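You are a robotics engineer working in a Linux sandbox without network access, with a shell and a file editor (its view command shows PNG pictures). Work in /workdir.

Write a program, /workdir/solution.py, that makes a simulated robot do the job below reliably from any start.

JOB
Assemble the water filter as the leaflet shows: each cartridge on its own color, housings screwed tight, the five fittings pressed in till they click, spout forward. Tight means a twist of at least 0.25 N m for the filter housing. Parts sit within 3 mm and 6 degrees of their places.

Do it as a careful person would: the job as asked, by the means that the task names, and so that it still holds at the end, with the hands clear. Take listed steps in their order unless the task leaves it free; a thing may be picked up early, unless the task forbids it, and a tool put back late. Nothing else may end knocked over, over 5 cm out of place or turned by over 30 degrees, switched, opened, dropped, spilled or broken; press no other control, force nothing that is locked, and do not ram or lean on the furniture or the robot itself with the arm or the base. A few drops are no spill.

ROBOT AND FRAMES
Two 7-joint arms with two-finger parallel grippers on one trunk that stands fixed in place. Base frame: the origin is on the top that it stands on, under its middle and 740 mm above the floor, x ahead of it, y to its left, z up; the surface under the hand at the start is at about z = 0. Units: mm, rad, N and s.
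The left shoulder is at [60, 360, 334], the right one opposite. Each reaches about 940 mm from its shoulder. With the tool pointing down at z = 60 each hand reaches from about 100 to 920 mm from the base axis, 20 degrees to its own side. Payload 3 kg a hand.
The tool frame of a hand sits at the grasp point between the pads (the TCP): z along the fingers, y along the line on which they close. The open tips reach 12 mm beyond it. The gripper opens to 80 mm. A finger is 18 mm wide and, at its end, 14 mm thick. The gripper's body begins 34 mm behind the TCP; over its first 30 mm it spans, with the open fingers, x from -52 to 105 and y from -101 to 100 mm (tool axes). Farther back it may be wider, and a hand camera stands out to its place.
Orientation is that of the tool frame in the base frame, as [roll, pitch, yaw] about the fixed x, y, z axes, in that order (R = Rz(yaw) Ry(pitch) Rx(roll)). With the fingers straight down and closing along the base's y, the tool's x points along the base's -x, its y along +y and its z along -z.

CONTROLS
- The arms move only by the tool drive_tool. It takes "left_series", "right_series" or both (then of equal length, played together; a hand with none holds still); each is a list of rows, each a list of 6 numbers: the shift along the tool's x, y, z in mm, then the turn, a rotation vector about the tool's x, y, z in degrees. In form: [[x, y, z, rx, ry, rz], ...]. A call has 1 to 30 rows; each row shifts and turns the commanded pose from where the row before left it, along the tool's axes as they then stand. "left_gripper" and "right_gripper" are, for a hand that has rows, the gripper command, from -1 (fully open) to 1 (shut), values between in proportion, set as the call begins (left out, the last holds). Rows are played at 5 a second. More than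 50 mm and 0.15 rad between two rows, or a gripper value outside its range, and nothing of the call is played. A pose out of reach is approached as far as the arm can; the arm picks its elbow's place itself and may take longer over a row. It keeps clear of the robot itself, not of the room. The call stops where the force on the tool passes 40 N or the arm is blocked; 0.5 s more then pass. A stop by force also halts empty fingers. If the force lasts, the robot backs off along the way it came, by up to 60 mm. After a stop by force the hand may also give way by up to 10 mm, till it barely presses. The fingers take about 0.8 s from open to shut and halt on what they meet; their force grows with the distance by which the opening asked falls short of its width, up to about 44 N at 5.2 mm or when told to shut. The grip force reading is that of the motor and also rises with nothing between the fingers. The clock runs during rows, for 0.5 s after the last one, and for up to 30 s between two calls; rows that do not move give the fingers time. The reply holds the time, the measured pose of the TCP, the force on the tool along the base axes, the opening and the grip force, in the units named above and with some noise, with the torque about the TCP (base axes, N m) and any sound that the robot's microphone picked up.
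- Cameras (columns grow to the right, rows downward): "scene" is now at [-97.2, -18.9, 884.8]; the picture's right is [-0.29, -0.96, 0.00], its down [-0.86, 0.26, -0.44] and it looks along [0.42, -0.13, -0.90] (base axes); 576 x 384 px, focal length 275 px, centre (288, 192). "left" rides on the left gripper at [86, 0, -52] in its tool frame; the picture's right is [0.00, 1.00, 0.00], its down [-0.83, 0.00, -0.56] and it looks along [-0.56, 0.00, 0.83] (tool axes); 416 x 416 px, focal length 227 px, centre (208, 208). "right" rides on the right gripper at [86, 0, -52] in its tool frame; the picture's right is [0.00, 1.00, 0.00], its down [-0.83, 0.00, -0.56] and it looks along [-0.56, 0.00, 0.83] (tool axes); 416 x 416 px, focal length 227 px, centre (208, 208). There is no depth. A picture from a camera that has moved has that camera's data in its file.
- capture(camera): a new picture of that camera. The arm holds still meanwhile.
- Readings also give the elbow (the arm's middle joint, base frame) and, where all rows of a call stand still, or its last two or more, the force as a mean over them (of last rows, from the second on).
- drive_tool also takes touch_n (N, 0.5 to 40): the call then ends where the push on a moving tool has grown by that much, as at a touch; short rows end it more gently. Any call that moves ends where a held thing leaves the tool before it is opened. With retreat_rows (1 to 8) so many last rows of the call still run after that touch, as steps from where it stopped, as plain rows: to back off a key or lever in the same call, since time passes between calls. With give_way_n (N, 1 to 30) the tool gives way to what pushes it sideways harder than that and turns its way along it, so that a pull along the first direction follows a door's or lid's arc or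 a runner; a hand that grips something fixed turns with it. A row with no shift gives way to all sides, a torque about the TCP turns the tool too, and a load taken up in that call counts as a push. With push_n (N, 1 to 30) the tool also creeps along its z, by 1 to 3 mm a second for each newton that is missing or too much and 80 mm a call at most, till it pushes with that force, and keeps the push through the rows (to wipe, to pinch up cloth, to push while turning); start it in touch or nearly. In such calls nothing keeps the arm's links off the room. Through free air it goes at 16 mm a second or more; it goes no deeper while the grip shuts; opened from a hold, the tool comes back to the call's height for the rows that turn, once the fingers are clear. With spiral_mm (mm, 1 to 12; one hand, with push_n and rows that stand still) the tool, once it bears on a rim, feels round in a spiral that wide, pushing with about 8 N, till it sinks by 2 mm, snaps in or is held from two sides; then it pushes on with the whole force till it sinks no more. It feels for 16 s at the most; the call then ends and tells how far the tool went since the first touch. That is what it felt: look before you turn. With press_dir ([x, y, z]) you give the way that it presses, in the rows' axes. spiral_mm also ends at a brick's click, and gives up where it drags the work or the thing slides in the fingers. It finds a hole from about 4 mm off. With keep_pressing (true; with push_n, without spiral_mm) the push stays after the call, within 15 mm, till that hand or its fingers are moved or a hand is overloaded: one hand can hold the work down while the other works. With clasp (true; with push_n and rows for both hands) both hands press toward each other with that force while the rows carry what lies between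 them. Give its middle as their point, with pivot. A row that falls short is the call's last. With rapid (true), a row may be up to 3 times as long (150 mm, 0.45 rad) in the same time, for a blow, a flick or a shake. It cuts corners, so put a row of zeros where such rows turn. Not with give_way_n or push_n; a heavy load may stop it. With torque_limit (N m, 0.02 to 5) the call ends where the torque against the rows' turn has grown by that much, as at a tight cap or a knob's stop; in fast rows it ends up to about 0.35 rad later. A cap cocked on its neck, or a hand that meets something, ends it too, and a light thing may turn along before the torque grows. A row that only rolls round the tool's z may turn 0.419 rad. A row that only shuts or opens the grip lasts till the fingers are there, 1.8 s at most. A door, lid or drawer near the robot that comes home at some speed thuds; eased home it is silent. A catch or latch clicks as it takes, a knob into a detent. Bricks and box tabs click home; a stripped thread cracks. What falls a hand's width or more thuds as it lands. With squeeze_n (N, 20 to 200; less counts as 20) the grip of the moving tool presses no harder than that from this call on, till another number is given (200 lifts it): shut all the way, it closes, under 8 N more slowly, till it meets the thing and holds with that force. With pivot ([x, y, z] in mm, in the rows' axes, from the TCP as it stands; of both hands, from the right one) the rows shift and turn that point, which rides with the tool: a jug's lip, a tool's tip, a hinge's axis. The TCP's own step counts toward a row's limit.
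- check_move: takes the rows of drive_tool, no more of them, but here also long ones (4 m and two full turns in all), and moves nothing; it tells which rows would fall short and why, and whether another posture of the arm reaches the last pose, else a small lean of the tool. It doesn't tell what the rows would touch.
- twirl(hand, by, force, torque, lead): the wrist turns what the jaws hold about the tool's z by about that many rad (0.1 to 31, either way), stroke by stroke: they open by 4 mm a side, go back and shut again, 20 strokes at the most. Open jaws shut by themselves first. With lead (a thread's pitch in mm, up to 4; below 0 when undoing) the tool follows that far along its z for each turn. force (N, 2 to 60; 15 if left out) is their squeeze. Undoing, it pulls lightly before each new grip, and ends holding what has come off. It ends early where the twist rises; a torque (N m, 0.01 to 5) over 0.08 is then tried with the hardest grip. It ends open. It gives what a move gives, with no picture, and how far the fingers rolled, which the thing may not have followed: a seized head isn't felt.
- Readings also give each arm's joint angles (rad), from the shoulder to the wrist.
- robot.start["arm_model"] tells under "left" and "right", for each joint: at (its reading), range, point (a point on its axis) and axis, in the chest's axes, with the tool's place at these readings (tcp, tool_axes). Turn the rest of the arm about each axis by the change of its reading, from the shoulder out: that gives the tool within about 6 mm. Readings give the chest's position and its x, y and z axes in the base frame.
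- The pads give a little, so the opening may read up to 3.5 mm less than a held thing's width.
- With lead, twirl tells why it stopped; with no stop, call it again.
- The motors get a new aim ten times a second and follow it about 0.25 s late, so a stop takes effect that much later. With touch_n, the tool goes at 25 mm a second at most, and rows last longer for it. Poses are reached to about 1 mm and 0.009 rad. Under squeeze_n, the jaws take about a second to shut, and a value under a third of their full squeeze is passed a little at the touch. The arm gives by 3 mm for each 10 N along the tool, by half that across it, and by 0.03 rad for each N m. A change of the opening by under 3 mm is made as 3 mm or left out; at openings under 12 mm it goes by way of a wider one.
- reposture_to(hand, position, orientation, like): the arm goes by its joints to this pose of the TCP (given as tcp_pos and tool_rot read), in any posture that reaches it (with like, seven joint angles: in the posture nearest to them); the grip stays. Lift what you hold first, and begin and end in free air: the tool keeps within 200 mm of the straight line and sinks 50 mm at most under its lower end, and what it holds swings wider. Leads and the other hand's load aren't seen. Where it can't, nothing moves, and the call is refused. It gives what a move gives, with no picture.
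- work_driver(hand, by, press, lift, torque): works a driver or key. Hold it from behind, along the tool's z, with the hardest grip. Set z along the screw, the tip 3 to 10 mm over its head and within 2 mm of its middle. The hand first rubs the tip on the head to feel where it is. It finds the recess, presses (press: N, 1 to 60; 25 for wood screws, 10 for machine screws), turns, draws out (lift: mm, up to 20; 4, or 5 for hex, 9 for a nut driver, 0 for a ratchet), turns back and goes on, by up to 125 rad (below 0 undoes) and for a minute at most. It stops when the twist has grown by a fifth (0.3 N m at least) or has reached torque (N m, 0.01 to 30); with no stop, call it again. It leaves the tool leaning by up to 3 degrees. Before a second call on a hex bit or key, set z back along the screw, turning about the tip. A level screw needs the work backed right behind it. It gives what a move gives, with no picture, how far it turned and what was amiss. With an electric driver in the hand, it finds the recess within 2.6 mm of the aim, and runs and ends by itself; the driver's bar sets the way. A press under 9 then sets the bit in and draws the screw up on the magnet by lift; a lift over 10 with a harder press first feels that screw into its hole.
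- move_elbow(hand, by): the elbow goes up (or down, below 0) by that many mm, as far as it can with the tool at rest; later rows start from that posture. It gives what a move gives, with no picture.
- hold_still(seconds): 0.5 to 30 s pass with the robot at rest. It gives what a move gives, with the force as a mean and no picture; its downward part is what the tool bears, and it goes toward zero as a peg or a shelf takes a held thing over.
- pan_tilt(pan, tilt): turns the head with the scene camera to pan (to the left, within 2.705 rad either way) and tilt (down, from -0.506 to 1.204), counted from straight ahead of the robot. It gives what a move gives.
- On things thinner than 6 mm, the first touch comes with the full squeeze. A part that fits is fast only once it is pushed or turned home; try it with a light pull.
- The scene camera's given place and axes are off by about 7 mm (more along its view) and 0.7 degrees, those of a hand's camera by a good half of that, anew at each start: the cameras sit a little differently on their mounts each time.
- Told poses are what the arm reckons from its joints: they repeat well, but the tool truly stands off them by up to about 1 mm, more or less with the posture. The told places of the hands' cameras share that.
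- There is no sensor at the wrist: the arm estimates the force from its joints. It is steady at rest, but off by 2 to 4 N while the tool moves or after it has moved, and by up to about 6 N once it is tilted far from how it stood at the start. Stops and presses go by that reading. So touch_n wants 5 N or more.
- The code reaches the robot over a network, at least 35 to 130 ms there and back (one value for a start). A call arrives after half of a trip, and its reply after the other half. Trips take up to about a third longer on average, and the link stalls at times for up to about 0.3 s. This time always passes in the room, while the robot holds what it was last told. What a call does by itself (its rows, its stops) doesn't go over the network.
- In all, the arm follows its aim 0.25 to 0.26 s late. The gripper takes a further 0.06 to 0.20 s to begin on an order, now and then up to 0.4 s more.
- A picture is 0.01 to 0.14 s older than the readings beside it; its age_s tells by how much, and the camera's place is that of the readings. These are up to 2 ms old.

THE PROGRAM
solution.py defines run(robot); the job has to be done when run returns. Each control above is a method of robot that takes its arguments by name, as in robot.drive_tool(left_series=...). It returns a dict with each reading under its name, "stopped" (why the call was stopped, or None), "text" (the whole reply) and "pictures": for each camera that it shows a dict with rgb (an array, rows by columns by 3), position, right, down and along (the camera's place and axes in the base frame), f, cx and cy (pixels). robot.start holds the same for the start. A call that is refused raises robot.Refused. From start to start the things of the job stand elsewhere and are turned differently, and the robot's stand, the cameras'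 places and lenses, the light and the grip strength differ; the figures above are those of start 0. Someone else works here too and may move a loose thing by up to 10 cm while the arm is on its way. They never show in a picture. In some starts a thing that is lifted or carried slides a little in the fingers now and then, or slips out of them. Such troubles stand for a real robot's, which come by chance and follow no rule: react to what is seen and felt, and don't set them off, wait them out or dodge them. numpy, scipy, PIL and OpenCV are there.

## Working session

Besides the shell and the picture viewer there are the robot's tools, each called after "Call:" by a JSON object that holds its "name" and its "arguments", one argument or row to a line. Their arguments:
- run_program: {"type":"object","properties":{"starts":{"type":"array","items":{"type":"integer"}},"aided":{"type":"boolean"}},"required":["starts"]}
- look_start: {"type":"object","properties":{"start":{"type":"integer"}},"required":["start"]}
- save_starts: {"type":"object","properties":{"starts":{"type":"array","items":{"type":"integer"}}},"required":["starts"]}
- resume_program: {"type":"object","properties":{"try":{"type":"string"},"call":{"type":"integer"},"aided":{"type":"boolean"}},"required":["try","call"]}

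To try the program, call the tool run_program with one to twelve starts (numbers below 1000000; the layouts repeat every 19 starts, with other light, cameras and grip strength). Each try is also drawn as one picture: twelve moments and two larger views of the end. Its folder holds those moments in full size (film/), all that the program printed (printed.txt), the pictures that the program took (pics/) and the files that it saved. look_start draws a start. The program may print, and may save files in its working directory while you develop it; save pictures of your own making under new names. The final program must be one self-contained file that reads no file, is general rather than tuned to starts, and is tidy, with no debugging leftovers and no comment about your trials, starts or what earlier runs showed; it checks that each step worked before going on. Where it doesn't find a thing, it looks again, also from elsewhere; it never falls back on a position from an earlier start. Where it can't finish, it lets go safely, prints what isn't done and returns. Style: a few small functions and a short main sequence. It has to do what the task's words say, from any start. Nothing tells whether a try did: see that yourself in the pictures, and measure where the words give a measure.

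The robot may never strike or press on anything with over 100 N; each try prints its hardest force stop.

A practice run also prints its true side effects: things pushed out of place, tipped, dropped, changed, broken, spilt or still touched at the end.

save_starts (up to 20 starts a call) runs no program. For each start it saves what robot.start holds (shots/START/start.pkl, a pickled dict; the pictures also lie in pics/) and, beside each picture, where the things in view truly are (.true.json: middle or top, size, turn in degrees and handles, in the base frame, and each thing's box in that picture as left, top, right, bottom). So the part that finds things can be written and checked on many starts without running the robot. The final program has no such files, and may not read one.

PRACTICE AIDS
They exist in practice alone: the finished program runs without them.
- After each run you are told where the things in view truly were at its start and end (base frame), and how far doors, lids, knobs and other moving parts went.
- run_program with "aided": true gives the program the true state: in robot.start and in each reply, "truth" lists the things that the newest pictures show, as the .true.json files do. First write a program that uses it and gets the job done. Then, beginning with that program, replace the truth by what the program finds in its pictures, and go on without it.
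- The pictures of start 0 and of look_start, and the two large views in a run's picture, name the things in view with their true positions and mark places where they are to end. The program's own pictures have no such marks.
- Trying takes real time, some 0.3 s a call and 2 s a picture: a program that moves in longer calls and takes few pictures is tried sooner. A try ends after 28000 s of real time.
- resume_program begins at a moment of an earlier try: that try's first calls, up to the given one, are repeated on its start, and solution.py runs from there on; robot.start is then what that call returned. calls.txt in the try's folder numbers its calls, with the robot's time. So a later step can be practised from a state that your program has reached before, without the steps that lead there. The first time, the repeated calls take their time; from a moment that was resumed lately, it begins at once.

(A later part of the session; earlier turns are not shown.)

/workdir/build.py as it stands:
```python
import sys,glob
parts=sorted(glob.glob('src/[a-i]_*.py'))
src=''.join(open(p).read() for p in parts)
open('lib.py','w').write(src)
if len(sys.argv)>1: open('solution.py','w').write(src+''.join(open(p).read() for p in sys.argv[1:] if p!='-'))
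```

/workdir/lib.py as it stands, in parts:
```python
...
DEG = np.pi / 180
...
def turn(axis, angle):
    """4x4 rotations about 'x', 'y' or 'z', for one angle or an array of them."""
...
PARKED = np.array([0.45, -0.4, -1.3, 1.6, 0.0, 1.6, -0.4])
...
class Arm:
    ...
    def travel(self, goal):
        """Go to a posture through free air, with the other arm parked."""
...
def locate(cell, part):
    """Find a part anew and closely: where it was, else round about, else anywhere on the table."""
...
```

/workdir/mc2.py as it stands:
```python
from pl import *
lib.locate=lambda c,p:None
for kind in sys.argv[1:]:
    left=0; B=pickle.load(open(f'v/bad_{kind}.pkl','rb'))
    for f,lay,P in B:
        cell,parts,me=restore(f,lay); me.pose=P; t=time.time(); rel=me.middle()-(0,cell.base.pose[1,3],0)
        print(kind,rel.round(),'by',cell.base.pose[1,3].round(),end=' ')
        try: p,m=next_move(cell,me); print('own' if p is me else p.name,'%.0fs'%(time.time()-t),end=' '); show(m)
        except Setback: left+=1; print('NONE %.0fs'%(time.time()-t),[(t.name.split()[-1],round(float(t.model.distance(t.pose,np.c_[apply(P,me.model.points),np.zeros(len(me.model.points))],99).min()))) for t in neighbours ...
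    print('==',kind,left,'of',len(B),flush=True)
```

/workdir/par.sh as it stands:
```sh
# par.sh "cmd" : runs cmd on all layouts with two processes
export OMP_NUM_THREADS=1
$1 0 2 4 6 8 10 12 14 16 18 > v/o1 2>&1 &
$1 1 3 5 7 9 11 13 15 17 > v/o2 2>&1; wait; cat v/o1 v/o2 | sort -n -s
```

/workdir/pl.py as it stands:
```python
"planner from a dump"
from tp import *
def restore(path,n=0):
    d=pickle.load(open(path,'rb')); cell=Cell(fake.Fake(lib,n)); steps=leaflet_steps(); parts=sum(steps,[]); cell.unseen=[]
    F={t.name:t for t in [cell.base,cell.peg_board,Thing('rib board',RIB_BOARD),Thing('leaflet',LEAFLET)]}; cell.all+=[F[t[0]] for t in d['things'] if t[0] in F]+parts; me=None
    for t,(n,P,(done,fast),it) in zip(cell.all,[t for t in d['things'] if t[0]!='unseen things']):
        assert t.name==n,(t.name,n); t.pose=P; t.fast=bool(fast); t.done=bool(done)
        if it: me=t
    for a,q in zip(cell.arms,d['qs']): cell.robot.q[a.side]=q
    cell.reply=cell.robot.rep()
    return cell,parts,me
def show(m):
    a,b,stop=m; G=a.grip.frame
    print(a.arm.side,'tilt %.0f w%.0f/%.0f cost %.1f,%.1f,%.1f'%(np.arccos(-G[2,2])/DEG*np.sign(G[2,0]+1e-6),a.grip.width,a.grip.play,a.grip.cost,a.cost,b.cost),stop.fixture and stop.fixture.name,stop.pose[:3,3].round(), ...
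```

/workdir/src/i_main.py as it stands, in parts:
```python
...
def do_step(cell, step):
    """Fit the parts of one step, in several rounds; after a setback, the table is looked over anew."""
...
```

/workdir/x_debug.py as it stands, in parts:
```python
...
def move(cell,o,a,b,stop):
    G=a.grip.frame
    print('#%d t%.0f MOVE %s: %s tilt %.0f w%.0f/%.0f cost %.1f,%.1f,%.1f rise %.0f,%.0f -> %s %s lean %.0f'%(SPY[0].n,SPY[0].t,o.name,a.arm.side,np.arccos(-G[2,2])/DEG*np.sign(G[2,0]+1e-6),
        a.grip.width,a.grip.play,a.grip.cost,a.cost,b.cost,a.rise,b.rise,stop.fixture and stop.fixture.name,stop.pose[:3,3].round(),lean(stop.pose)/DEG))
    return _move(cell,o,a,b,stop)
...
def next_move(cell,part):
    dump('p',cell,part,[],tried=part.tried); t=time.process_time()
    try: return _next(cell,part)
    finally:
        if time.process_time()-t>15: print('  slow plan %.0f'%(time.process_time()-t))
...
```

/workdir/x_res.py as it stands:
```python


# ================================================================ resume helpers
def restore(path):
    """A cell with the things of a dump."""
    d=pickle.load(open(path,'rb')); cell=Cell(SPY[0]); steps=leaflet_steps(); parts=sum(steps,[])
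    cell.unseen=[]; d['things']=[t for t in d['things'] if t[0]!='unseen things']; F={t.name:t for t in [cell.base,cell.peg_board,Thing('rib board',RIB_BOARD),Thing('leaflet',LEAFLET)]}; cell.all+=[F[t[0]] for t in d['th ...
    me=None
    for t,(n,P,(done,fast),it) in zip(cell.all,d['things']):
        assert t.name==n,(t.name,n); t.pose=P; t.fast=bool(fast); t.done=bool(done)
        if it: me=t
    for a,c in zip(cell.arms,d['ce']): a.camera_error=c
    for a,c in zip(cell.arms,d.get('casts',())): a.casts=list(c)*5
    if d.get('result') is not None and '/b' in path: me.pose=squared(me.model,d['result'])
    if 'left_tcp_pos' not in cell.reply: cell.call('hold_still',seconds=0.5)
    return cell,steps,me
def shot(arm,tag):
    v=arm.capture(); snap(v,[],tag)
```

```bash
cd /workdir && cat runs/035_*/out.txt runs/031_*/out.txt | grep SETBACK | sed 's/.*SETBACK//' | sort | uniq -c | sort -rn | head -20; cat runs/035_*/out.txt runs/031_*/out.txt | grep "refit peg board" | awk '{print $5}' | tr '\n' ' '; cat > x_e1.py <<'EOF'
def _run(robot):
    cell,steps,part=restore('/workdir/runs/035_start86/r0622.pkl')
    do_step(cell,[part])
    print('done',part.done)
    for a in cell.arms: a.travel(PARKED)
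EOF
python3 build.py x_debug.py x_res.py x_e1.py
```

```text
     22  it slipped out of the fingers
     19  it was not found
     10  it has snapped in askew
      8  the hand met something on its way down
      6  a step of the leaflet could not be finished
      5  the fingers did not close on it
      5  the filter housing is not where it was
      3  the hand did not get down to it
      3  it did not go in
      2  the tap knob is not where it was
      2  the peg board is not where it was
      1  the arm does not take the planned posture
      1  it sits askew in the fingers
0.38>0.38 0.31>0.39 0.30>0.41 0.33>0.37 0.35>0.34 0.32>0.40 0.34>0.40 0.36>0.38 0.13>0.30 0.30>0.39 0.32>0.32 0.25>0.34 0.31>0.29 0.20>0.36 0.34>0.45 0.29>0.35 0.31>0.30 0.21>0.31 0.18>0.28 0.38>0.37 0.38>0.38 0.24>0.33 0.32>0.34 0.15>0.17 0.13>0.31 0.09>0.36 0.31>0.32 0.11>0.25 0.35>0.43 0.01>0.02 0.30>0.42 0.26>0.31 0.20>0.33 0.29>0.38 0.32>0.38 0.34>0.33 0.21>0.32 0.30>0.34 0.20>0.24 0.24>0.37 0.13>0.35 
```

Call:
{"name": "resume_program", "arguments": {
  "try": "035_start86",
  "call": 622,
  "aided": true
}}

```text
start 86: the program ran to its end; ended at 1343 s after 64 calls; force stops 0; side effects: none; picture: runs/038_start86/film.png
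truly, at the start (base frame, mm): sediment cartridge middle [464.0, 478.0, 49.0], turned 161.0 degrees; carbon cartridge middle [476.0, 233.0, 39.0], turned -179.0 degrees; seal ring middle [227.0, 385.0, 21.0], turned -81.0 degrees; mineral cartridge middle [352.0, 525.0, 49.0], turned 168.0 degrees; filter housing middle [506.0, 48.0, 29.0], turned -87.0 degrees; filter housing middle [430.0, -183.0, 39.0], turned -33.0 degrees; filter housing middle [479.0, -279.0, 38.0], turned 38.0 degrees; inlet elbow middle [161.0, -163.0, 9.0], turned -63.0 degrees; pressure gauge middle [260.0, -304.0, 18.0], turned 66.0 degrees; flush stopper middle [157.0, -234.0, 9.0], turned 176.0 degrees; tap knob middle [325.0, -279.0, 26.0], turned 86.0 degrees; filter spout middle [294.0, -240.0, 74.0], turned -90.0 degrees; water filter leaflet middle [645.0, 150.0, 133.0], turned -90.0 degrees; gray rib board middle [317.0, 490.0, 9.0], turned -81.0 degrees; red t-shirt middle [852.0, -188.0, 22.0], its own corners (two of the hem, then the upper outer ends) [[801.0, -195.0, 5.0], [820.0, -186.0, 2.0], [890.0, -245.0, 1.0], [768.0, -110.0, 1.0]], the middle of its top edge [900.0, -144.0, 2.0], 23% lying open; gray peg board middle [355.0, -155.0, 13.0], turned -90.0 degrees
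truly, at the end (base frame, mm): sediment cartridge middle [335.0, 234.0, 78.0], turned -148.0 degrees; carbon cartridge middle [334.0, 148.0, 78.0], turned -140.0 degrees; mineral cartridge middle [333.0, 62.0, 78.0], turned 37.0 degrees; filter housing middle [333.0, 62.0, 96.0], turned 45.0 degrees; filter housing middle [335.0, 234.0, 96.0], turned -18.0 degrees; filter housing middle [334.0, 148.0, 96.0], turned 82.0 degrees; inlet elbow middle [261.0, 265.0, 62.0], turned -90.0 degrees; pressure gauge middle [260.0, -304.0, 18.0], turned 66.0 degrees; flush stopper middle [157.0, -234.0, 9.0], turned 176.0 degrees; tap knob middle [326.0, -278.0, 26.0], turned 86.0 degrees; filter spout middle [295.0, -238.0, 74.0], turned -90.0 degrees
END t1343 real 137 cpu 16 setbacks 0 done True
```

```bash
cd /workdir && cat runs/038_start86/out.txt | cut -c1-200
```

```text
 #10 see inlet elbow 0.35 at [324. -74.  34.] lean 0 hd 38 err [-2.8  1.4 -1. ] tilt 0 yaw -56 
#10 t1252 MOVE inlet elbow: right tilt -10 w34/10 cost 0.1,1.1,2.9 rise 44,44 -> filter base [260. 258.  41.] lean 0
 #15 refit inlet elbow 0.08>0.63 by [4.8 1.8 0. ] 0.0deg; at [329. -72.  34.] lean 0 hd 38 err [ 2.   3.2 -1. ] tilt 0 yaw -56
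 #28 refit filter base 0.26>0.33 by [0.3 2.1 0. ] 0.4deg; at [305. 152.  31.] lean 0 hd -0 err [ 0.6  4.3 -0.5] tilt 0 yaw -1
  #31 t1289 drive r [260.5 265.5  72.2] F [-1.  1.  1.] op 34.0 stopped in row 12: touch
  #31 lowered 6.1 [-0.2 -0.1]
 #42 refit filter base 0.29>0.35 by [ 0.3 -2.4  0. ] 0.4deg; at [304. 148.  31.] lean 0 hd -0 err [ 0.5 -0.2 -0.5] tilt 0 yaw -1
 #42 see inlet elbow 0.42 at [261. 266.  62.] lean 0 hd 87 err [ 0.   0.8 -1.2] tilt 0 yaw 0 
#42 t1302 POKE inlet elbow
 #45 refit inlet elbow 0.33>0.65 by [-2.3  2.3  0. ] 0.0deg; at [259. 268.  62.] lean 0 hd 87 err [-2.2  3.1 -1.2] tilt 0 yaw 0
  #48 t1314 drive r [259.3 259.7  96.1] F [-1.  1.  0.] op 0.0 stopped in row 6: touch
  #49 t1316 drive22 r [259.2 260.3  94.9] F [-5. -7. 22.] op 0.0 heard: snap
 #60 refit filter base 0.37>0.39 by [-0.9  0.5  0. ] 0.2deg; at [304. 148.  31.] lean 0 hd -1 err [-0.5  0.3 -0.5] tilt 0 yaw -1
 #60 see inlet elbow 0.59 at [261. 265.  61.] lean 0 hd 87 err [ 0.   0.3 -1.2] tilt 0 yaw 0 
done True
END t1343 real 137 cpu 16
```

```bash
cd /workdir && cat > x_e1.py <<'EOF'
def _run(robot):
    cell,steps,part=restore('/workdir/runs/035_start86/r0622.pkl')
    real=part.place; part.place=real@turn('z',13*DEG)
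    locate(cell,part); mover,m=next_move(cell,part); move(cell,mover,*m); part.place=real
    do_step(cell,[part])
    print('done',part.done)
    for a in cell.arms: a.travel(PARKED)
EOF
python3 build.py x_debug.py x_res.py x_e1.py
```

```text
(no output)
```

Call:
{"name": "resume_program", "arguments": {
  "try": "035_start86",
  "call": 622,
  "aided": true
}}

```text
start 86: the program ran to its end; ended at 1422 s after 116 calls; force stops 0; side effects: none; picture: runs/039_start86/film.png
truly, at the start (base frame, mm): sediment cartridge middle [464.0, 478.0, 49.0], turned 161.0 degrees; carbon cartridge middle [476.0, 233.0, 39.0], turned -179.0 degrees; seal ring middle [227.0, 385.0, 21.0], turned -81.0 degrees; mineral cartridge middle [352.0, 525.0, 49.0], turned 168.0 degrees; filter housing middle [506.0, 48.0, 29.0], turned -87.0 degrees; filter housing middle [430.0, -183.0, 39.0], turned -33.0 degrees; filter housing middle [479.0, -279.0, 38.0], turned 38.0 degrees; inlet elbow middle [161.0, -163.0, 9.0], turned -63.0 degrees; pressure gauge middle [260.0, -304.0, 18.0], turned 66.0 degrees; flush stopper middle [157.0, -234.0, 9.0], turned 176.0 degrees; tap knob middle [325.0, -279.0, 26.0], turned 86.0 degrees; filter spout middle [294.0, -240.0, 74.0], turned -90.0 degrees; water filter leaflet middle [645.0, 150.0, 133.0], turned -90.0 degrees; gray rib board middle [317.0, 490.0, 9.0], turned -81.0 degrees; red t-shirt middle [852.0, -188.0, 22.0], its own corners (two of the hem, then the upper outer ends) [[801.0, -195.0, 5.0], [820.0, -186.0, 2.0], [890.0, -245.0, 1.0], [768.0, -110.0, 1.0]], the middle of its top edge [900.0, -144.0, 2.0], 23% lying open; gray peg board middle [355.0, -155.0, 13.0], turned -90.0 degrees
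truly, at the end (base frame, mm): seal ring middle [333.0, 149.0, 41.0], turned 121.0 degrees; sediment cartridge middle [335.0, 234.0, 78.0], turned -148.0 degrees; seal ring middle [333.0, 62.0, 41.0], turned -174.0 degrees; carbon cartridge middle [334.0, 148.0, 78.0], turned -140.0 degrees; seal ring middle [336.0, 234.0, 41.0], turned 165.0 degrees; mineral cartridge middle [333.0, 62.0, 78.0], turned 37.0 degrees; filter housing middle [333.0, 62.0, 96.0], turned 45.0 degrees; filter housing middle [335.0, 234.0, 96.0], turned -18.0 degrees; filter housing middle [334.0, 148.0, 96.0], turned 82.0 degrees; inlet elbow middle [261.0, 265.0, 62.0], turned -89.0 degrees; pressure gauge middle [260.0, -304.0, 18.0], turned 66.0 degrees; flush stopper middle [157.0, -234.0, 9.0], turned 176.0 degrees; tap knob middle [325.0, -279.0, 26.0], turned 86.0 degrees; filter spout middle [294.0, -240.0, 74.0], turned -90.0 degrees
END t1422 real 251 cpu 36 setbacks 1 done True
```

```bash
cd /workdir && cat runs/039_start86/out.txt | cut -c1-200
```

```text
 #10 see inlet elbow 0.35 at [324. -74.  35.] lean 0 hd 38 err [-2.8  1.4 -0.2] tilt 0 yaw -56 
#10 t1252 MOVE inlet elbow: right tilt 10 w34/10 cost 0.1,0.3,0.8 rise 44,44 -> filter base [260. 258.  41.] lean 0
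 #15 refit inlet elbow 0.60>0.71 by [ 1.  -0.6  0. ] 0.0deg; at [325. -74.  35.] lean 0 hd 38 err [-1.7  0.8 -0.2] tilt 0 yaw -56
 #28 refit filter base 0.39>0.57 by [ 0.  -2.5  0. ] 0.5deg; at [304. 148.  31.] lean 0 hd -1 err [ 0.2 -0.3 -0.5] tilt 0 yaw -1
  #31 t1287 drive r [259.  265.1  83.2] F [-2.  2.  1.] op 33.9 stopped in row 8: touch
  #31 lowered 14.4 [-0.2  0.6]
  #32 t1291 drive8 r [257.7 264.6  73.5] F [-0.  1.  1.] op 33.9 the right went: [-1.6, -0.7, -9.7] stopped in row 8: sank/held
 #41 refit filter base 0.36>0.41 by [-0.8 -1.3  0. ] 0.7deg; at [303. 149.  31.] lean 0 hd -1 err [-0.6  0.9 -0.5] tilt 0 yaw -1
 #41 see inlet elbow 0.36 at [257. 265.  59.] lean 0 hd 102 err [-2.2  0.2 -3.9] tilt 0 yaw 12 
#41 t1302 REFASTEN inlet elbow fast False
 #44 refit inlet elbow 0.06>0.59 by [6.7 5.2 0. ] 0.0deg; at [263. 270.  59.] lean 0 hd 102 err [ 4.5  5.4 -3.9] tilt 0 yaw 12
  #44 SETBACK the inlet elbow is not where it was
inlet elbow: the inlet elbow is not where it was
 #62 survey filter base 0.39 [303. 149.  32.] lean 0 
 #62 survey peg board 0.38 [ 354. -156.   13.] lean 0 
 #62 survey pressure gauge 0.66 [ 258. -305.   17.] lean 0 
 #62 survey tap knob 0.57 [ 324. -280.   26.] lean 0 
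 #62 survey flush stopper 0.69 [ 155. -234.   10.] lean 82 
 #62 survey filter spout 0.53 [ 293. -240.   76.] lean 2 
 #74 refit filter base 0.32>0.33 by [-0.1 -1.3  0. ] 0.1deg; at [303. 147.  32.] lean 0 hd -1 err [-1.  -0.8 -0.5] tilt 0 yaw -1
 #74 see inlet elbow 0.52 at [258. 265.  63.] lean 0 hd 101 err [-0.5 -0.2  0.3] tilt 0 yaw 12 
#74 t1354 REFASTEN inlet elbow fast False
 #77 refit inlet elbow 0.69>0.72 by [ 0.9 -0.1  0. ] 0.0deg; at [259. 265.  63.] lean 0 hd 101 err [ 0.4 -0.3  0.3] tilt 0 yaw 12
 #92 refit filter base 0.40>0.42 by [0.2 0.1 0. ] 0.0deg; at [303. 149.  32.] lean 0 hd -1 err [-0.6  0.6 -0.5] tilt 0 yaw -1
 #92 see inlet elbow 0.41 at [260. 266.  62.] lean 0 hd 87 err [-0.5  1.  -0.9] tilt 0 yaw 1 
#92 t1378 POKE inlet elbow
 #96 refit inlet elbow 0.35>0.54 by [-1.3  2.1  0. ] 0.0deg; at [259. 268.  62.] lean 0 hd 87 err [-1.8  3.1 -0.9] tilt 0 yaw 1
  #99 t1393 drive r [259.4 260.3  96. ] F [0. 0. 0.] op 0.0 stopped in row 9: touch
  #100 t1395 drive22 r [259.4 260.   94.8] F [ -2. -10.  23.] op 0.0 heard: snap
 #112 refit filter base 0.41>0.41 by [ 0.5 -0.1  0. ] 0.2deg; at [304. 148.  32.] lean 0 hd -1 err [-0.3  0.4 -0.5] tilt 0 yaw -1
 #112 see inlet elbow 0.59 at [261. 266.  61.] lean 0 hd 88 err [-0.4  0.6 -1.3] tilt 0 yaw 1 
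done True
END t1422 real 251 cpu 36
```

```bash
cd /workdir && python3 build.py x_debug.py && cat tp.py | head -40 && (timeout 570 bash par.sh "python3 tp.py" | cut -c1-170 | tail -40)
```

```text
"offline planner test on fitted poses"
from ds import *
import sys,time,fake
def parts():
    P=[Part('seal ring',RING_KIND,shift(*at,BASE_TOP)) for at in NECKS.values()]
    P+=[Part(n+' cartridge',CARTRIDGE_KINDS[p],shift(*NECKS[p],BASE_TOP)) for n,p in(('sediment','white'),('carbon','black'),('mineral','green'))]
    P+=[Part('filter housing',HOUSING_KIND,shift(*at,44.5)) for at in NECKS.values()]
    for n,k,p,a in(('inlet elbow',ELBOW_KIND,'blue',90),('pressure gauge',GAUGE_KIND,'brass',0),('flush stopper',STOPPER_KIND,'red',0),('tap knob',KNOB_KIND,'black',0),('filter spout',SPOUT_KIND,'white',0)):
        P.append(Part(n,k,shift(*PORTS[p],PORT_TOP-STEM)@turn('z',a*DEG)))
    return P
def level(m,P):
    return P@turn('z',np.arctan2(P[2,1],P[2,0])) if m.round and lean(P)>.1 else P
def setup(n):
    f,ce=pickle.load(open(f'v/fit{n}.pkl','rb')); cell=Cell(fake.Fake(lib,n)); cell.unseen=[]; P=parts(); M=dict(ITEMS); T=truths(log(n))
    for k,pose in f[3:]:
        p=next((p for p in P if p.name==k and p.pose is None),None)
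        if p:
            p.pose=pose; d,dl,x=err(p,T)
            if p.model is RING: pose=shift(*pose[:2,3],18)
            else:
                if x['tilt']==0: pose=np.eye(4) if p.model.round else turn('z',heading(pose))
                if x['tilt']==180: pose=turn('x',np.pi)
                pose=shift(*(x['centre']-apply(pose,p.model.middle[None])[0]))@pose
                low=apply(pose,p.model.points); fl=floor_under(low[:,:2],cell.things)
                if p.model is not SPOUT: pose=shift(z=np.clip((fl-low[:,2]).max(),0,2))@pose
            if p.model is SPOUT: pose=cell.peg_holes()[0]
            p.pose=level(p.model,pose); cell.all.append(p)
        elif k=='filter base': cell.base.pose=pose; cell.all.append(cell.base)
        elif 'peg' in k: cell.peg_board.pose=pose; cell.all.append(cell.peg_board)
        else: cell.all.append(Thing(k,M[k],pose))
    return cell,P
def why(arm,part,grip,pose):
    cell, hand = arm.cell, hand_balls(grip.width + grip.play)
    tools = pose @ part.kind.symmetries @ grip.frame
    tools = tools[(lean(tools) > 95 * DEG) & (move_balls(tools, hand) @ (0, 0, 1, -1) > 0.5).all(-1)]
    if not len(tools): return '-'
    balls = move_balls(shift(z=np.array([0, 6, 20, 45])[:, None]) @ tools, hand)
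    room = cell.distance(balls, [part]).min((0,2)); own=part.model.distance(pose, balls).min((0, 2))
    if room.max()<.3:
        b=balls[:,room.argmax()]; t=min((t for t in cell.things if t is not part),key=lambda t:t.model.distance(t.pose,b).min()); return f'{t.name.split()[-1]}{room.max():.0f}'
```

```bash
cd /workdir && pkill -f tp.py; sed -n 40,80p tp.py; cat v/o1 v/o2 | cut -c1-170 | head -30
```

```text
        b=balls[:,room.argmax()]; t=min((t for t in cell.things if t is not part),key=lambda t:t.model.distance(t.pose,b).min()); return f'{t.name.split()[-1]}{room.max():.0f}'
    if own[room>.3].max()<.3: return 'own%.0f'%own.max()
    q=np.vstack([arm.kin.postures(t,.09) for t in tools[(room>.3)&(own>.3)]])
    if not len(q): return 'ik'
    r=arm.room(q,hand[:1],skip=[part])[0]
    if r.max()<10: return 'link%.0f'%r.max()
    h=find_hold(arm,part,grip,pose)
    return 'OK%.1f'%h.cost if h else 'rise'
def table(cell,p,pose):
    for arm in cell.arms: print(' ',p.name,np.round(pose[:3,3]),np.round(pose[:3,2],1),arm.side,' '.join(f"{np.arccos(-g.frame[2,2])/DEG:.0f}/{g.width:.0f}:{w}" for g in p.grips() if g.play>5 and (w:=why(arm,p,g,pose))!='-'))
for n in map(int,sys.argv[1:] if __name__=='__main__' else []):
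    cell,P=setup(n); out=''; t0=time.time()
    def go(p,clear=None):
        global out
        t=time.time(); o=p; p,(a,b,stop)=(p,clear) if clear else next_move(cell,p); out+='{spo}'*(o is not p); G=a.grip.frame; last=stop.fixture is cell.base
        out+=f"{a.arm.side[0]}{np.arccos(-G[2,2])/DEG:.0f}"+('!' if a.grip.cost>=2 else '')+(f"({a.cost:.0f},{b.cost:.0f})" if max(a.cost,b.cost)>2.5 else '')+('' if last else '>H>' if stop.fixture else f'>{lean(b.tool@inv(G))/DEG:.0f}>')+('' if time.time()-t<5 else f'[{time.time()-t:.0f}s]')
        arm=a.arm; cell.robot.op[arm.side]=a.grip.width+a.grip.play; cell.reply=cell.robot.rep()
        for tag,h in(('toA',a),('toB',b),('park',None)):
            t=time.time()
            try: arm.travel(h.q if h else PARKED)
            except Setback:
                out+=' NOWAY-'+tag+' '; pickle.dump(dict(side=arm.side,q=arm.q,other=arm.other.q,goal=h.q if h else PARKED,hand=arm.outline(),things=[(t.name,t.pose) for t in cell.things if t is not arm.held]),open(f'v/noway{n}_{len(out)}.pkl','wb'))
                cell.robot.q[arm.side]=h.q if h else PARKED; cell.reply=cell.robot.rep()
            if time.time()-t>4: out+='[route %.0fs]'%(time.time()-t)
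            if h is a: arm.carry(p,inv(G))
            elif h is b: arm.held=None; p.pose=b.tool@inv(G)
        p.pose=b.tool@inv(G); p.pose=level(p.model,p.pose if stop.fixture else at_rest(p.model,p.pose,cell.things)); p.done=p.fast=last
    lib.locate=lambda c,p:None; lib.move=lambda c,p,*m:(globals().__setitem__('out',out+' ASIDE '+p.name[-7:]+':'),go(p,m))
    for group in (P[:3],P[3:6],P[6:9],P[9:13],P[13:]):
        k=P.index(group[-1])+1
        if 3<k<14: free_hemmed_in(cell,P[:k],{6:P[6:9],9:P[9:13],13:P[13:]}[k])
        for rnd in range(3):
            for p in group:
                if p.done: continue
                out+=' '+p.name.split()[-1][:3]+':'
                try:
                    for i in range(6):
                        if not p.done: go(p)
                except Setback:
                    out+='X'
        for p in group:
0 89s  rin:r0(0,4) rin:r15!(1,3) rin:l0(2,3) car:r15 car:l0 car:l30 hou:r70>0>r0 hou:r110>90>r55>0>l0 hou:r45>0>l0 elb:{spo}r75>H>r90!>90>r45>H>r60! gau:r10(0,3)[route 6s
2 89s  rin:l15! rin:l0(2,4)[route 7s] rin:r35!(0,3) car:r30 car:r0 car:l30 hou:r75>0>r0 hou:r45>0>r0 hou:l70>0>l0 elb:{spo}l90!>82>[10s]l90!>90>l60>H>r10(1,3) gau:r45[rou
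4 82s  rin:r0(0,3) rin:r0(0,3) rin:l0(2,3) car:r15 car:r0 car:l45>0>l15 hou:l55>0>r0 hou:l75>0>r0 hou:r55>0>r0 elb:l90!(3,1)>90>l60>H>r32 gau:l149>180>l135>103>r60(0,3) s
6 112s  rin:r0(1,3) rin:r35!(0,3) rin:l0(1,3) ASIDE housing:l70>90> car:r30 car:r15 car:l45>0>r30 hou:l45>0>r0 hou:l110>90>l70>0>r0 hou:l55>0>l0 elb:{spo}l0>H>[5s]l65!>90
8 65s  rin:l15! rin:l15! rin:r0(1,3) car:l30 car:r0 car:l15 hou:l55>0>r0 hou:r70>0>r0 hou:l70>0>l0 elb:l60>H>r10(3,3) gau:r60 sto:l90!>82>l45(0,4) kno:r32 spo:l15
10 85s  rin:r35!(0,3) rin:l0(1,4) rin:l0(2,3) car:l30 car:r0 car:l30 hou:r75>0>r0 hou:r45>0>r0 hou:l110>90>l70>0>l0 elb:l110>90>l60>H>r10(1,3)[route 5s] gau:r60 sto:l83!>
1 75s  rin:l35!(0,3) rin:l0(1,4) rin:r15! car:l30 car:r0 car:l30 hou:r75>0>r0 hou:r55>0>r0 hou:r45>0>r0 elb:{spo}l0>H>l75>90>l60>H>r10(1,3) gau:r32 sto:l60!>82>l45(0,4) k
3 74s  rin:r15! rin:l0(2,4)[route 6s] rin:l0(1,3) car:l30 car:r0 car:l30 hou:l110>90>l70>0>r0 hou:r70>0>r0 hou:l70>0>l0 elb:l117!>87>l60>H>r10(1,3)[route 4s] gau:r32 sto:
5 96s  rin:r0(3,3) rin:l15!(2,3) rin:l0(1,3) car:l30 car:r0 car:l30 hou:l110>90>l70>0>l0(2,3) hou:l75>0>l0 hou:l70>0>l0 elb:l106!>106>l60>H>[route 6s]r10(2,3) gau:r60[rou
7 107s  rin:r0(1,3) rin:l15!(1,3)[route 5s] rin:l0(1,3) car:l30 car:r0 car:l30 hou:l130>90>l70>0>r0 hou:l55>0>l0 hou:l110>90>l70>0>l0 elb:r90(4,0)>90>l60>H>r10(1,3) gau:r
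9 72s  rin:r35!(1,3) rin:l15!(2,3) rin:l0(1,3) ASIDE housing:l90>90> car:l30 car:r0 car:l30 hou:l45>0>r0 hou:r45>0>r0 hou:l55>0>l0 elb:l60>H>r10(1,3) gau:r45 sto:l90!>82>
11 76s  rin:r0(0,3) rin:r0(0,3) rin:r0(1,4) car:r0 car:l0 car:r30 hou:l0 hou:r75>0>r0 hou:r45>0>l0 elb:l90!>90>r60>H>l10>H>r32 gau:l32 sto:r60!(4,5)[route 9s] kno:r32 spo
```

```bash
cd /workdir && cat v/o1 v/o2 > v/o_first; export OMP_NUM_THREADS=1; (python3 tp.py 12 14 16 18 > v/o1 2>&1 &) ; python3 tp.py 13 15 17 > v/o2 2>&1; sleep 100; cat v/o_first v/o1 v/o2 | sort -n | sed 's/\[[a-z ]*[0-9]*s\]//g; s/([0-9]*,[0-9]*)//g' | cut -c1-330
```

```text
0 89s  rin:r0 rin:r15! rin:l0 car:r15 car:l0 car:l30 hou:r70>0>r0 hou:r110>90>r55>0>l0 hou:r45>0>l0 elb:{spo}r75>H>r90!>90>r45>H>r60! gau:r10 sto:r109!>109>r45 kno:r60>H>l10 spo:r75>H>l0
1 75s  rin:l35! rin:l0 rin:r15! car:l30 car:r0 car:l30 hou:r75>0>r0 hou:r55>0>r0 hou:r45>0>r0 elb:{spo}l0>H>l75>90>l60>H>r10 gau:r32 sto:l60!>82>l45 kno:r32 spo:l0
2 89s  rin:l15! rin:l0 rin:r35! car:r30 car:r0 car:l30 hou:r75>0>r0 hou:r45>0>r0 hou:l70>0>l0 elb:{spo}l90!>82>l90!>90>l60>H>r10 gau:r45 sto:l45 kno:r45 spo:l15
3 74s  rin:r15! rin:l0 rin:l0 car:l30 car:r0 car:l30 hou:l110>90>l70>0>r0 hou:r70>0>r0 hou:l70>0>l0 elb:l117!>87>l60>H>r10 gau:r32 sto:l45 kno:r60 spo:l15
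4 82s  rin:r0 rin:r0 rin:l0 car:r15 car:r0 car:l45>0>l15 hou:l55>0>r0 hou:l75>0>r0 hou:r55>0>r0 elb:l90!>90>l60>H>r32 gau:l149>180>l135>103>r60 sto:r45 kno:l32 spo:l0
5 96s  rin:r0 rin:l15! rin:l0 car:l30 car:r0 car:l30 hou:l110>90>l70>0>l0 hou:l75>0>l0 hou:l70>0>l0 elb:l106!>106>l60>H>r10 gau:r60 sto:r90>82>l60 kno:r32 spo:l15
6 112s  rin:r0 rin:r35! rin:l0 ASIDE housing:l70>90> car:r30 car:r15 car:l45>0>r30 hou:l45>0>r0 hou:l110>90>l70>0>r0 hou:l55>0>l0 elb:{spo}l0>H>l65!>90>r45>H>r10 gau:l105!>90>l60 sto:l90!>82>l45 kno:l45 spo:l15
7 107s  rin:r0 rin:l15! rin:l0 car:l30 car:r0 car:l30 hou:l130>90>l70>0>r0 hou:l55>0>l0 hou:l110>90>l70>0>l0 elb:r90>90>l60>H>r10 gau:r60 sto:l180!>180>l135>104>l45 kno:r32 spo:l15
8 65s  rin:l15! rin:l15! rin:r0 car:l30 car:r0 car:l15 hou:l55>0>r0 hou:r70>0>r0 hou:l70>0>l0 elb:l60>H>r10 gau:r60 sto:l90!>82>l45 kno:r32 spo:l15
9 72s  rin:r35! rin:l15! rin:l0 ASIDE housing:l90>90> car:l30 car:r0 car:l30 hou:l45>0>r0 hou:r45>0>r0 hou:l55>0>l0 elb:l60>H>r10 gau:r45 sto:l90!>82>l60 kno:r32 spo:l15
10 85s  rin:r35! rin:l0 rin:l0 car:l30 car:r0 car:l30 hou:r75>0>r0 hou:r45>0>r0 hou:l110>90>l70>0>l0 elb:l110>90>l60>H>r10 gau:r60 sto:l83!>82>l45 kno:r45 spo:l15
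11 76s  rin:r0 rin:r0 rin:r0 car:r0 car:l0 car:r30 hou:l0 hou:r75>0>r0 hou:r45>0>l0 elb:l90!>90>r60>H>l10>H>r32 gau:l32 sto:r60! kno:r32 spo:r15
12 83s  rin:r35! rin:l15! rin:l0 car:l30 car:l90>90>l45>0>r0 car:l15 hou:l90>90>l70>0>r0 hou:l130>90>l70>0>l0 hou:l55>0>l0 elb:l90!>93>l60>H>r10 gau:r45 sto:l93!>100>l45 kno:r32 spo:l15
13 88s  rin:r0 rin:r0 rin:l0 car:l30 car:r0 car:l15 hou:l70>0>r0 hou:l70>0>r0 hou:l70>0>l0 elb:{spo}l0>H>l110>90>r45>H>r45 gau:l45 sto:l109!>82>l45 kno:l32 spo:l0
14 103s  rin:r0 rin:r0 rin:l0 car:r0 car:r0 car:l30 hou:l110>90>l45>0>r0 hou:l75>0>r0 hou:r55>0>r0 elb:l65!>90>r45>H>r32 gau:l45 sto:r45 kno:l135>104>l60 spo:l0
15 93s  rin:r0 rin:r0 rin:l0 car:r0 car:l0 car:l0 hou:r70>0>r0 hou:l110>90>r70>0>r0 hou:l70>0>l0 elb:r121!>91>r60>H>r10 gau:l32 sto:{spo}r45>H>r90!>82>r60 kno:{spo}r75>H>l32 spo:r15
16 87s  rin:r0 rin:l0 rin:l0 car:l75>0>l0 car:l0 car:l30 hou:r70>0>r0 hou:l110>90>r70>0>l0 hou:r55>0>l0 elb:r90!>90>r60>H>l10 gau:r10 sto:r75>82>r60 kno:r10 spo:r45>H>l0
17 93s  rin:r0 rin:l0 rin:l0 car:l0 car:l0 car:r30 hou:r55>0>r0 hou:r70>0>l0 hou:r75>0>l0 elb:r90!>90>r60>H>l10 gau:r75!>55>l20 sto:r90!>82>r60 kno:r135>104>r60 spo:r45>H>l0
18 69s  rin:r35! rin:r0 rin:l0 car:r15 car:r0 car:l30 hou:r45>0>r0 hou:l75>0>l0 hou:l70>0>l0 elb:l90!>90>l60>H>r32 gau:l45 sto:r130!>82>r45 kno:l32 spo:l0
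```

```bash
cd /workdir && ls v/bad_*; export OMP_NUM_THREADS=1; (timeout 540 python3 mc2.py elbow gauge ring > v/o1 2>&1 &) ; timeout 540 python3 mc2.py stopper knob cartridge > v/o2 2>&1; sleep 20; cat v/o1 v/o2 | cut -c1-170
```

```text
v/bad_cartridge.pkl
v/bad_elbow.pkl
v/bad_gauge.pkl
v/bad_housing.pkl
v/bad_knob.pkl
v/bad_ring.pkl
v/bad_spout.pkl
v/bad_stopper.pkl
elbow [ 279. -366.   19.] by -147.0 filter spout 5s right tilt 60 w9/10 cost 1.1,0.0,0.9 peg board [ 238. -381.   14.] lean 0 hd -30
elbow [161. 119.   9.] by 153.0 NONE 2s [('pedestal', 25)]
elbow [146. 126.   9.] by 149.0 NONE 2s [('pedestal', 12)]
elbow [ 398. -107.    9.] by 150.0 own 5s left tilt -120 w18/6 cost 5.8,1.0,1.0 None [442. 520.  19.] lean 90 hd 1
elbow [ 207. -356.   19.] by 50.0 own 4s left tilt 101 w41/6 cost 12.6,2.0,0.0 None [461. 401.  19.] lean 90 hd 113
elbow [162. 367.   9.] by 49.0 NONE 2s [('pedestal', 11), ('board', 9)]
elbow [177.  22.   9.] by -46.0 NONE 3s [('base', 30)]
== elbow 4 of 7
gauge [ 123. -214.   14.] by -46.0 NONE 3s [('pedestal', 16)]
gauge [ 279. -366.   24.] by -151.0 filter spout 12s right tilt 45 w9/10 cost 1.0,0.0,0.2 peg board [ 318. -381.   14.] lean 0 hd -30
gauge [146. 126.  14.] by 150.0 NONE 4s [('pedestal', 19), ('board', 23)]
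gauge [180. 263.  17.] by 50.0 NONE 14s [('pedestal', 24), ('board', 0)]
gauge [162. 367.  14.] by 49.0 NONE 3s [('pedestal', 6), ('board', 9)]
gauge [168. 401.  17.] by 46.0 NONE 15s [('pedestal', 35), ('board', 0)]
== gauge 5 of 6
ring [147. 127.   2.] by 152.0 NONE 2s [('pedestal', 4)]
ring [161. 119.   2.] by 152.0 NONE 2s [('pedestal', 19)]
ring [ 124. -156.    2.] by 150.0 NONE 7s [('pole', 6), ('board', 36), ('elbow', 35), ('gauge', 13)]
ring [ 145. -423.    2.] by 150.0 NONE 11s [('pedestal', 7), ('board', 15), ('elbow', 3)]
ring [152. 143.   2.] by 150.0 NONE 2s [('pedestal', 0), ('board', 25)]
ring [141. 114.   2.] by 151.0 NONE 4s [('pedestal', 10), ('board', 16)]
== ring 6 of 6
stopper [147. 127.  10.] by 153.0 NONE 3s [('pedestal', 23)]
stopper [ 297. -184.   20.] by 50.0 filter spout 16s left tilt 0 w9/10 cost 0.0,0.0,0.9 peg board [ 240. -340.   14.] lean 0 hd 30
stopper [ 140. -293.   10.] by -151.0 NONE 3s [('pedestal', 14), ('board', 30)]
stopper [129. 294.  10.] by 148.0 NONE 3s [('pedestal', 5), ('board', 33)]
stopper [161. 119.  10.] by 153.0 NONE 3s [('pedestal', 30)]
stopper [ 131. -391.   10.] by 153.0 filter spout 7s left tilt 0 w9/10 cost 0.0,0.0,0.0 peg board [ 319. -239.   14.] lean 0 hd 150
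stopper [313. 119.  49.] by 153.0 NONE 11s [('base', 0), ('ring', 0), ('cartridge', 10), ('housing', 0), ('elbow', 32)]
== stopper 5 of 7
knob [161. 119.  15.] by 153.0 NONE 4s [('pedestal', 29)]
knob [146. 126.  15.] by 150.0 NONE 4s [('pedestal', 19), ('board', 23)]
knob [143. 295.  16.] by 151.0 NONE 14s [('pedestal', 19), ('board', 0)]
knob [180. 263.  26.] by 150.0 NONE 14s [('pedestal', 31), ('board', 0)]
knob [ 131. -299.   15.] by -150.0 NONE 12s [('pedestal', 13), ('board', 0), ('stopper', 23)]
knob [162. 367.  15.] by 49.0 NONE 3s [('pedestal', 15), ('board', 9)]
== knob 6 of 6
cartridge [147. 127.  19.] by 150.0 NONE 7s [('pedestal', 6)]
cartridge [228. 242.  29.] by 150.0 own 16s right tilt -60 w41/6 cost 8.1,1.8,0.0 None [ 555. -230.   19.] lean 90 hd 85
cartridge [148. 293.  29.] by -151.0 own 18s right tilt 118 w45/6 cost 8.5,0.5,0.0 None [326. 175.  29.] lean 90 hd 66
cartridge [ 402. -107.   19.] by 150.0 own 11s left tilt 90 w57/6 cost 9.7,0.0,0.4 None [503. 538.  19.] lean 90 hd 153
cartridge [246. 223.  29.] by 149.0 own 15s left tilt -90 w46/6 cost 8.6,2.0,0.4 None [459. 387.  29.] lean 90 hd -47
cartridge [ 140. -293.   19.] by 50.0 own 9s left tilt -61 w41/6 cost 10.1,1.2,0.0 None [448. 301.  29.] lean 90 hd -58
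cartridge [406.  96.  19.] by 150.0 own 9s left tilt 115 w50/6 cost 13.5,0.3,0.0 None [460. 523.  29.] lean 90 hd 14
cartridge [544. 228.  19.] by 150.0 own 7s left tilt 111 w57/6 cost 9.7,0.0,0.0 None [440. 529.  29.] lean 90 hd 46
cartridge [ 178. -102.   19.] by -150.0 own 9s left tilt 90 w47/6 cost 8.7,0.0,0.0 None [381.  89.  29.] lean 90 hd 136
cartridge [161. 119.  19.] by 150.0 NONE 9s [('pedestal', 8), ('base', 33)]
cartridge [ 131. -391.   19.] by 150.0 own 9s left tilt -119 w41/6 cost 8.1,1.4,1.0 None [435. 457.  29.] lean 90 hd -18
cartridge [197. -13.  19.] by 150.0 own 11s left tilt 90 w47/6 cost 8.7,1.0,0.2 None [429. 527.  29.] lean 90 hd 61
cartridge [191. 198.  29.] by 150.0 own 13s left tilt -67 w51/6 cost 13.6,8.5,0.0 None [426. 525.  29.] lean 90 hd -22
cartridge [ 163. -111.   19.] by 150.0 own 9s left tilt -90 w57/6 cost 9.7,1.4,0.0 None [544. 551.  19.] lean 90 hd -177
cartridge [ 508. -263.   29.] by -49.0 filter housing 12s left tilt -90 w68/6 cost 10.8,0.0,0.0 None [548. 320.  28.] lean 90 hd 126
cartridge [ 131. -299.   19.] by 50.0 NONE 31s [('pedestal', 3), ('board', 15), ('gauge', 28)]
cartridge [181. -68.  19.] by 150.0 own 10s left tilt -90 w52/6 cost 9.2,0.7,0.6 None [432. 482.  29.] lean 90 hd -10
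cartridge [ 503. -105.   19.] by 150.0 own 8s left tilt 117 w46/6 cost 8.6,0.0,0.0 None [456. 415.  29.] lean 90 hd -23
cartridge [222. 203.  37.] by 150.0 own 18s right tilt 90 w47/6 cost 8.7,0.4,0.0 None [360. 346.  29.] lean 90 hd -166
cartridge [208. 119.  19.] by 150.0 NONE 9s [('base', 12), ('board', 42)]
cartridge [503. 332.  19.] by 150.0 own 6s left tilt -63 w46/6 cost 10.6,0.5,0.0 None [ 375. -100.   29.] lean 90 hd -175
cartridge [ 124. -156.   19.] by 150.0 pressure gauge 34s left tilt 0 w38/10 cost 0.0,1.1,0.0 None [540. 540.   0.] lean 0 hd 4
== cartridge 4 of 22
```

```bash
cd /workdir && pkill -f mc2.py; rm -rf src_bak_039; cp -r src src_bak_039; python3 build.py x_debug.py && awk 'length>130' lib.py | wc -l; df -h . | tail -1
```

```text
0
/dev/vda        252G  9.9G   72G  13% /
```

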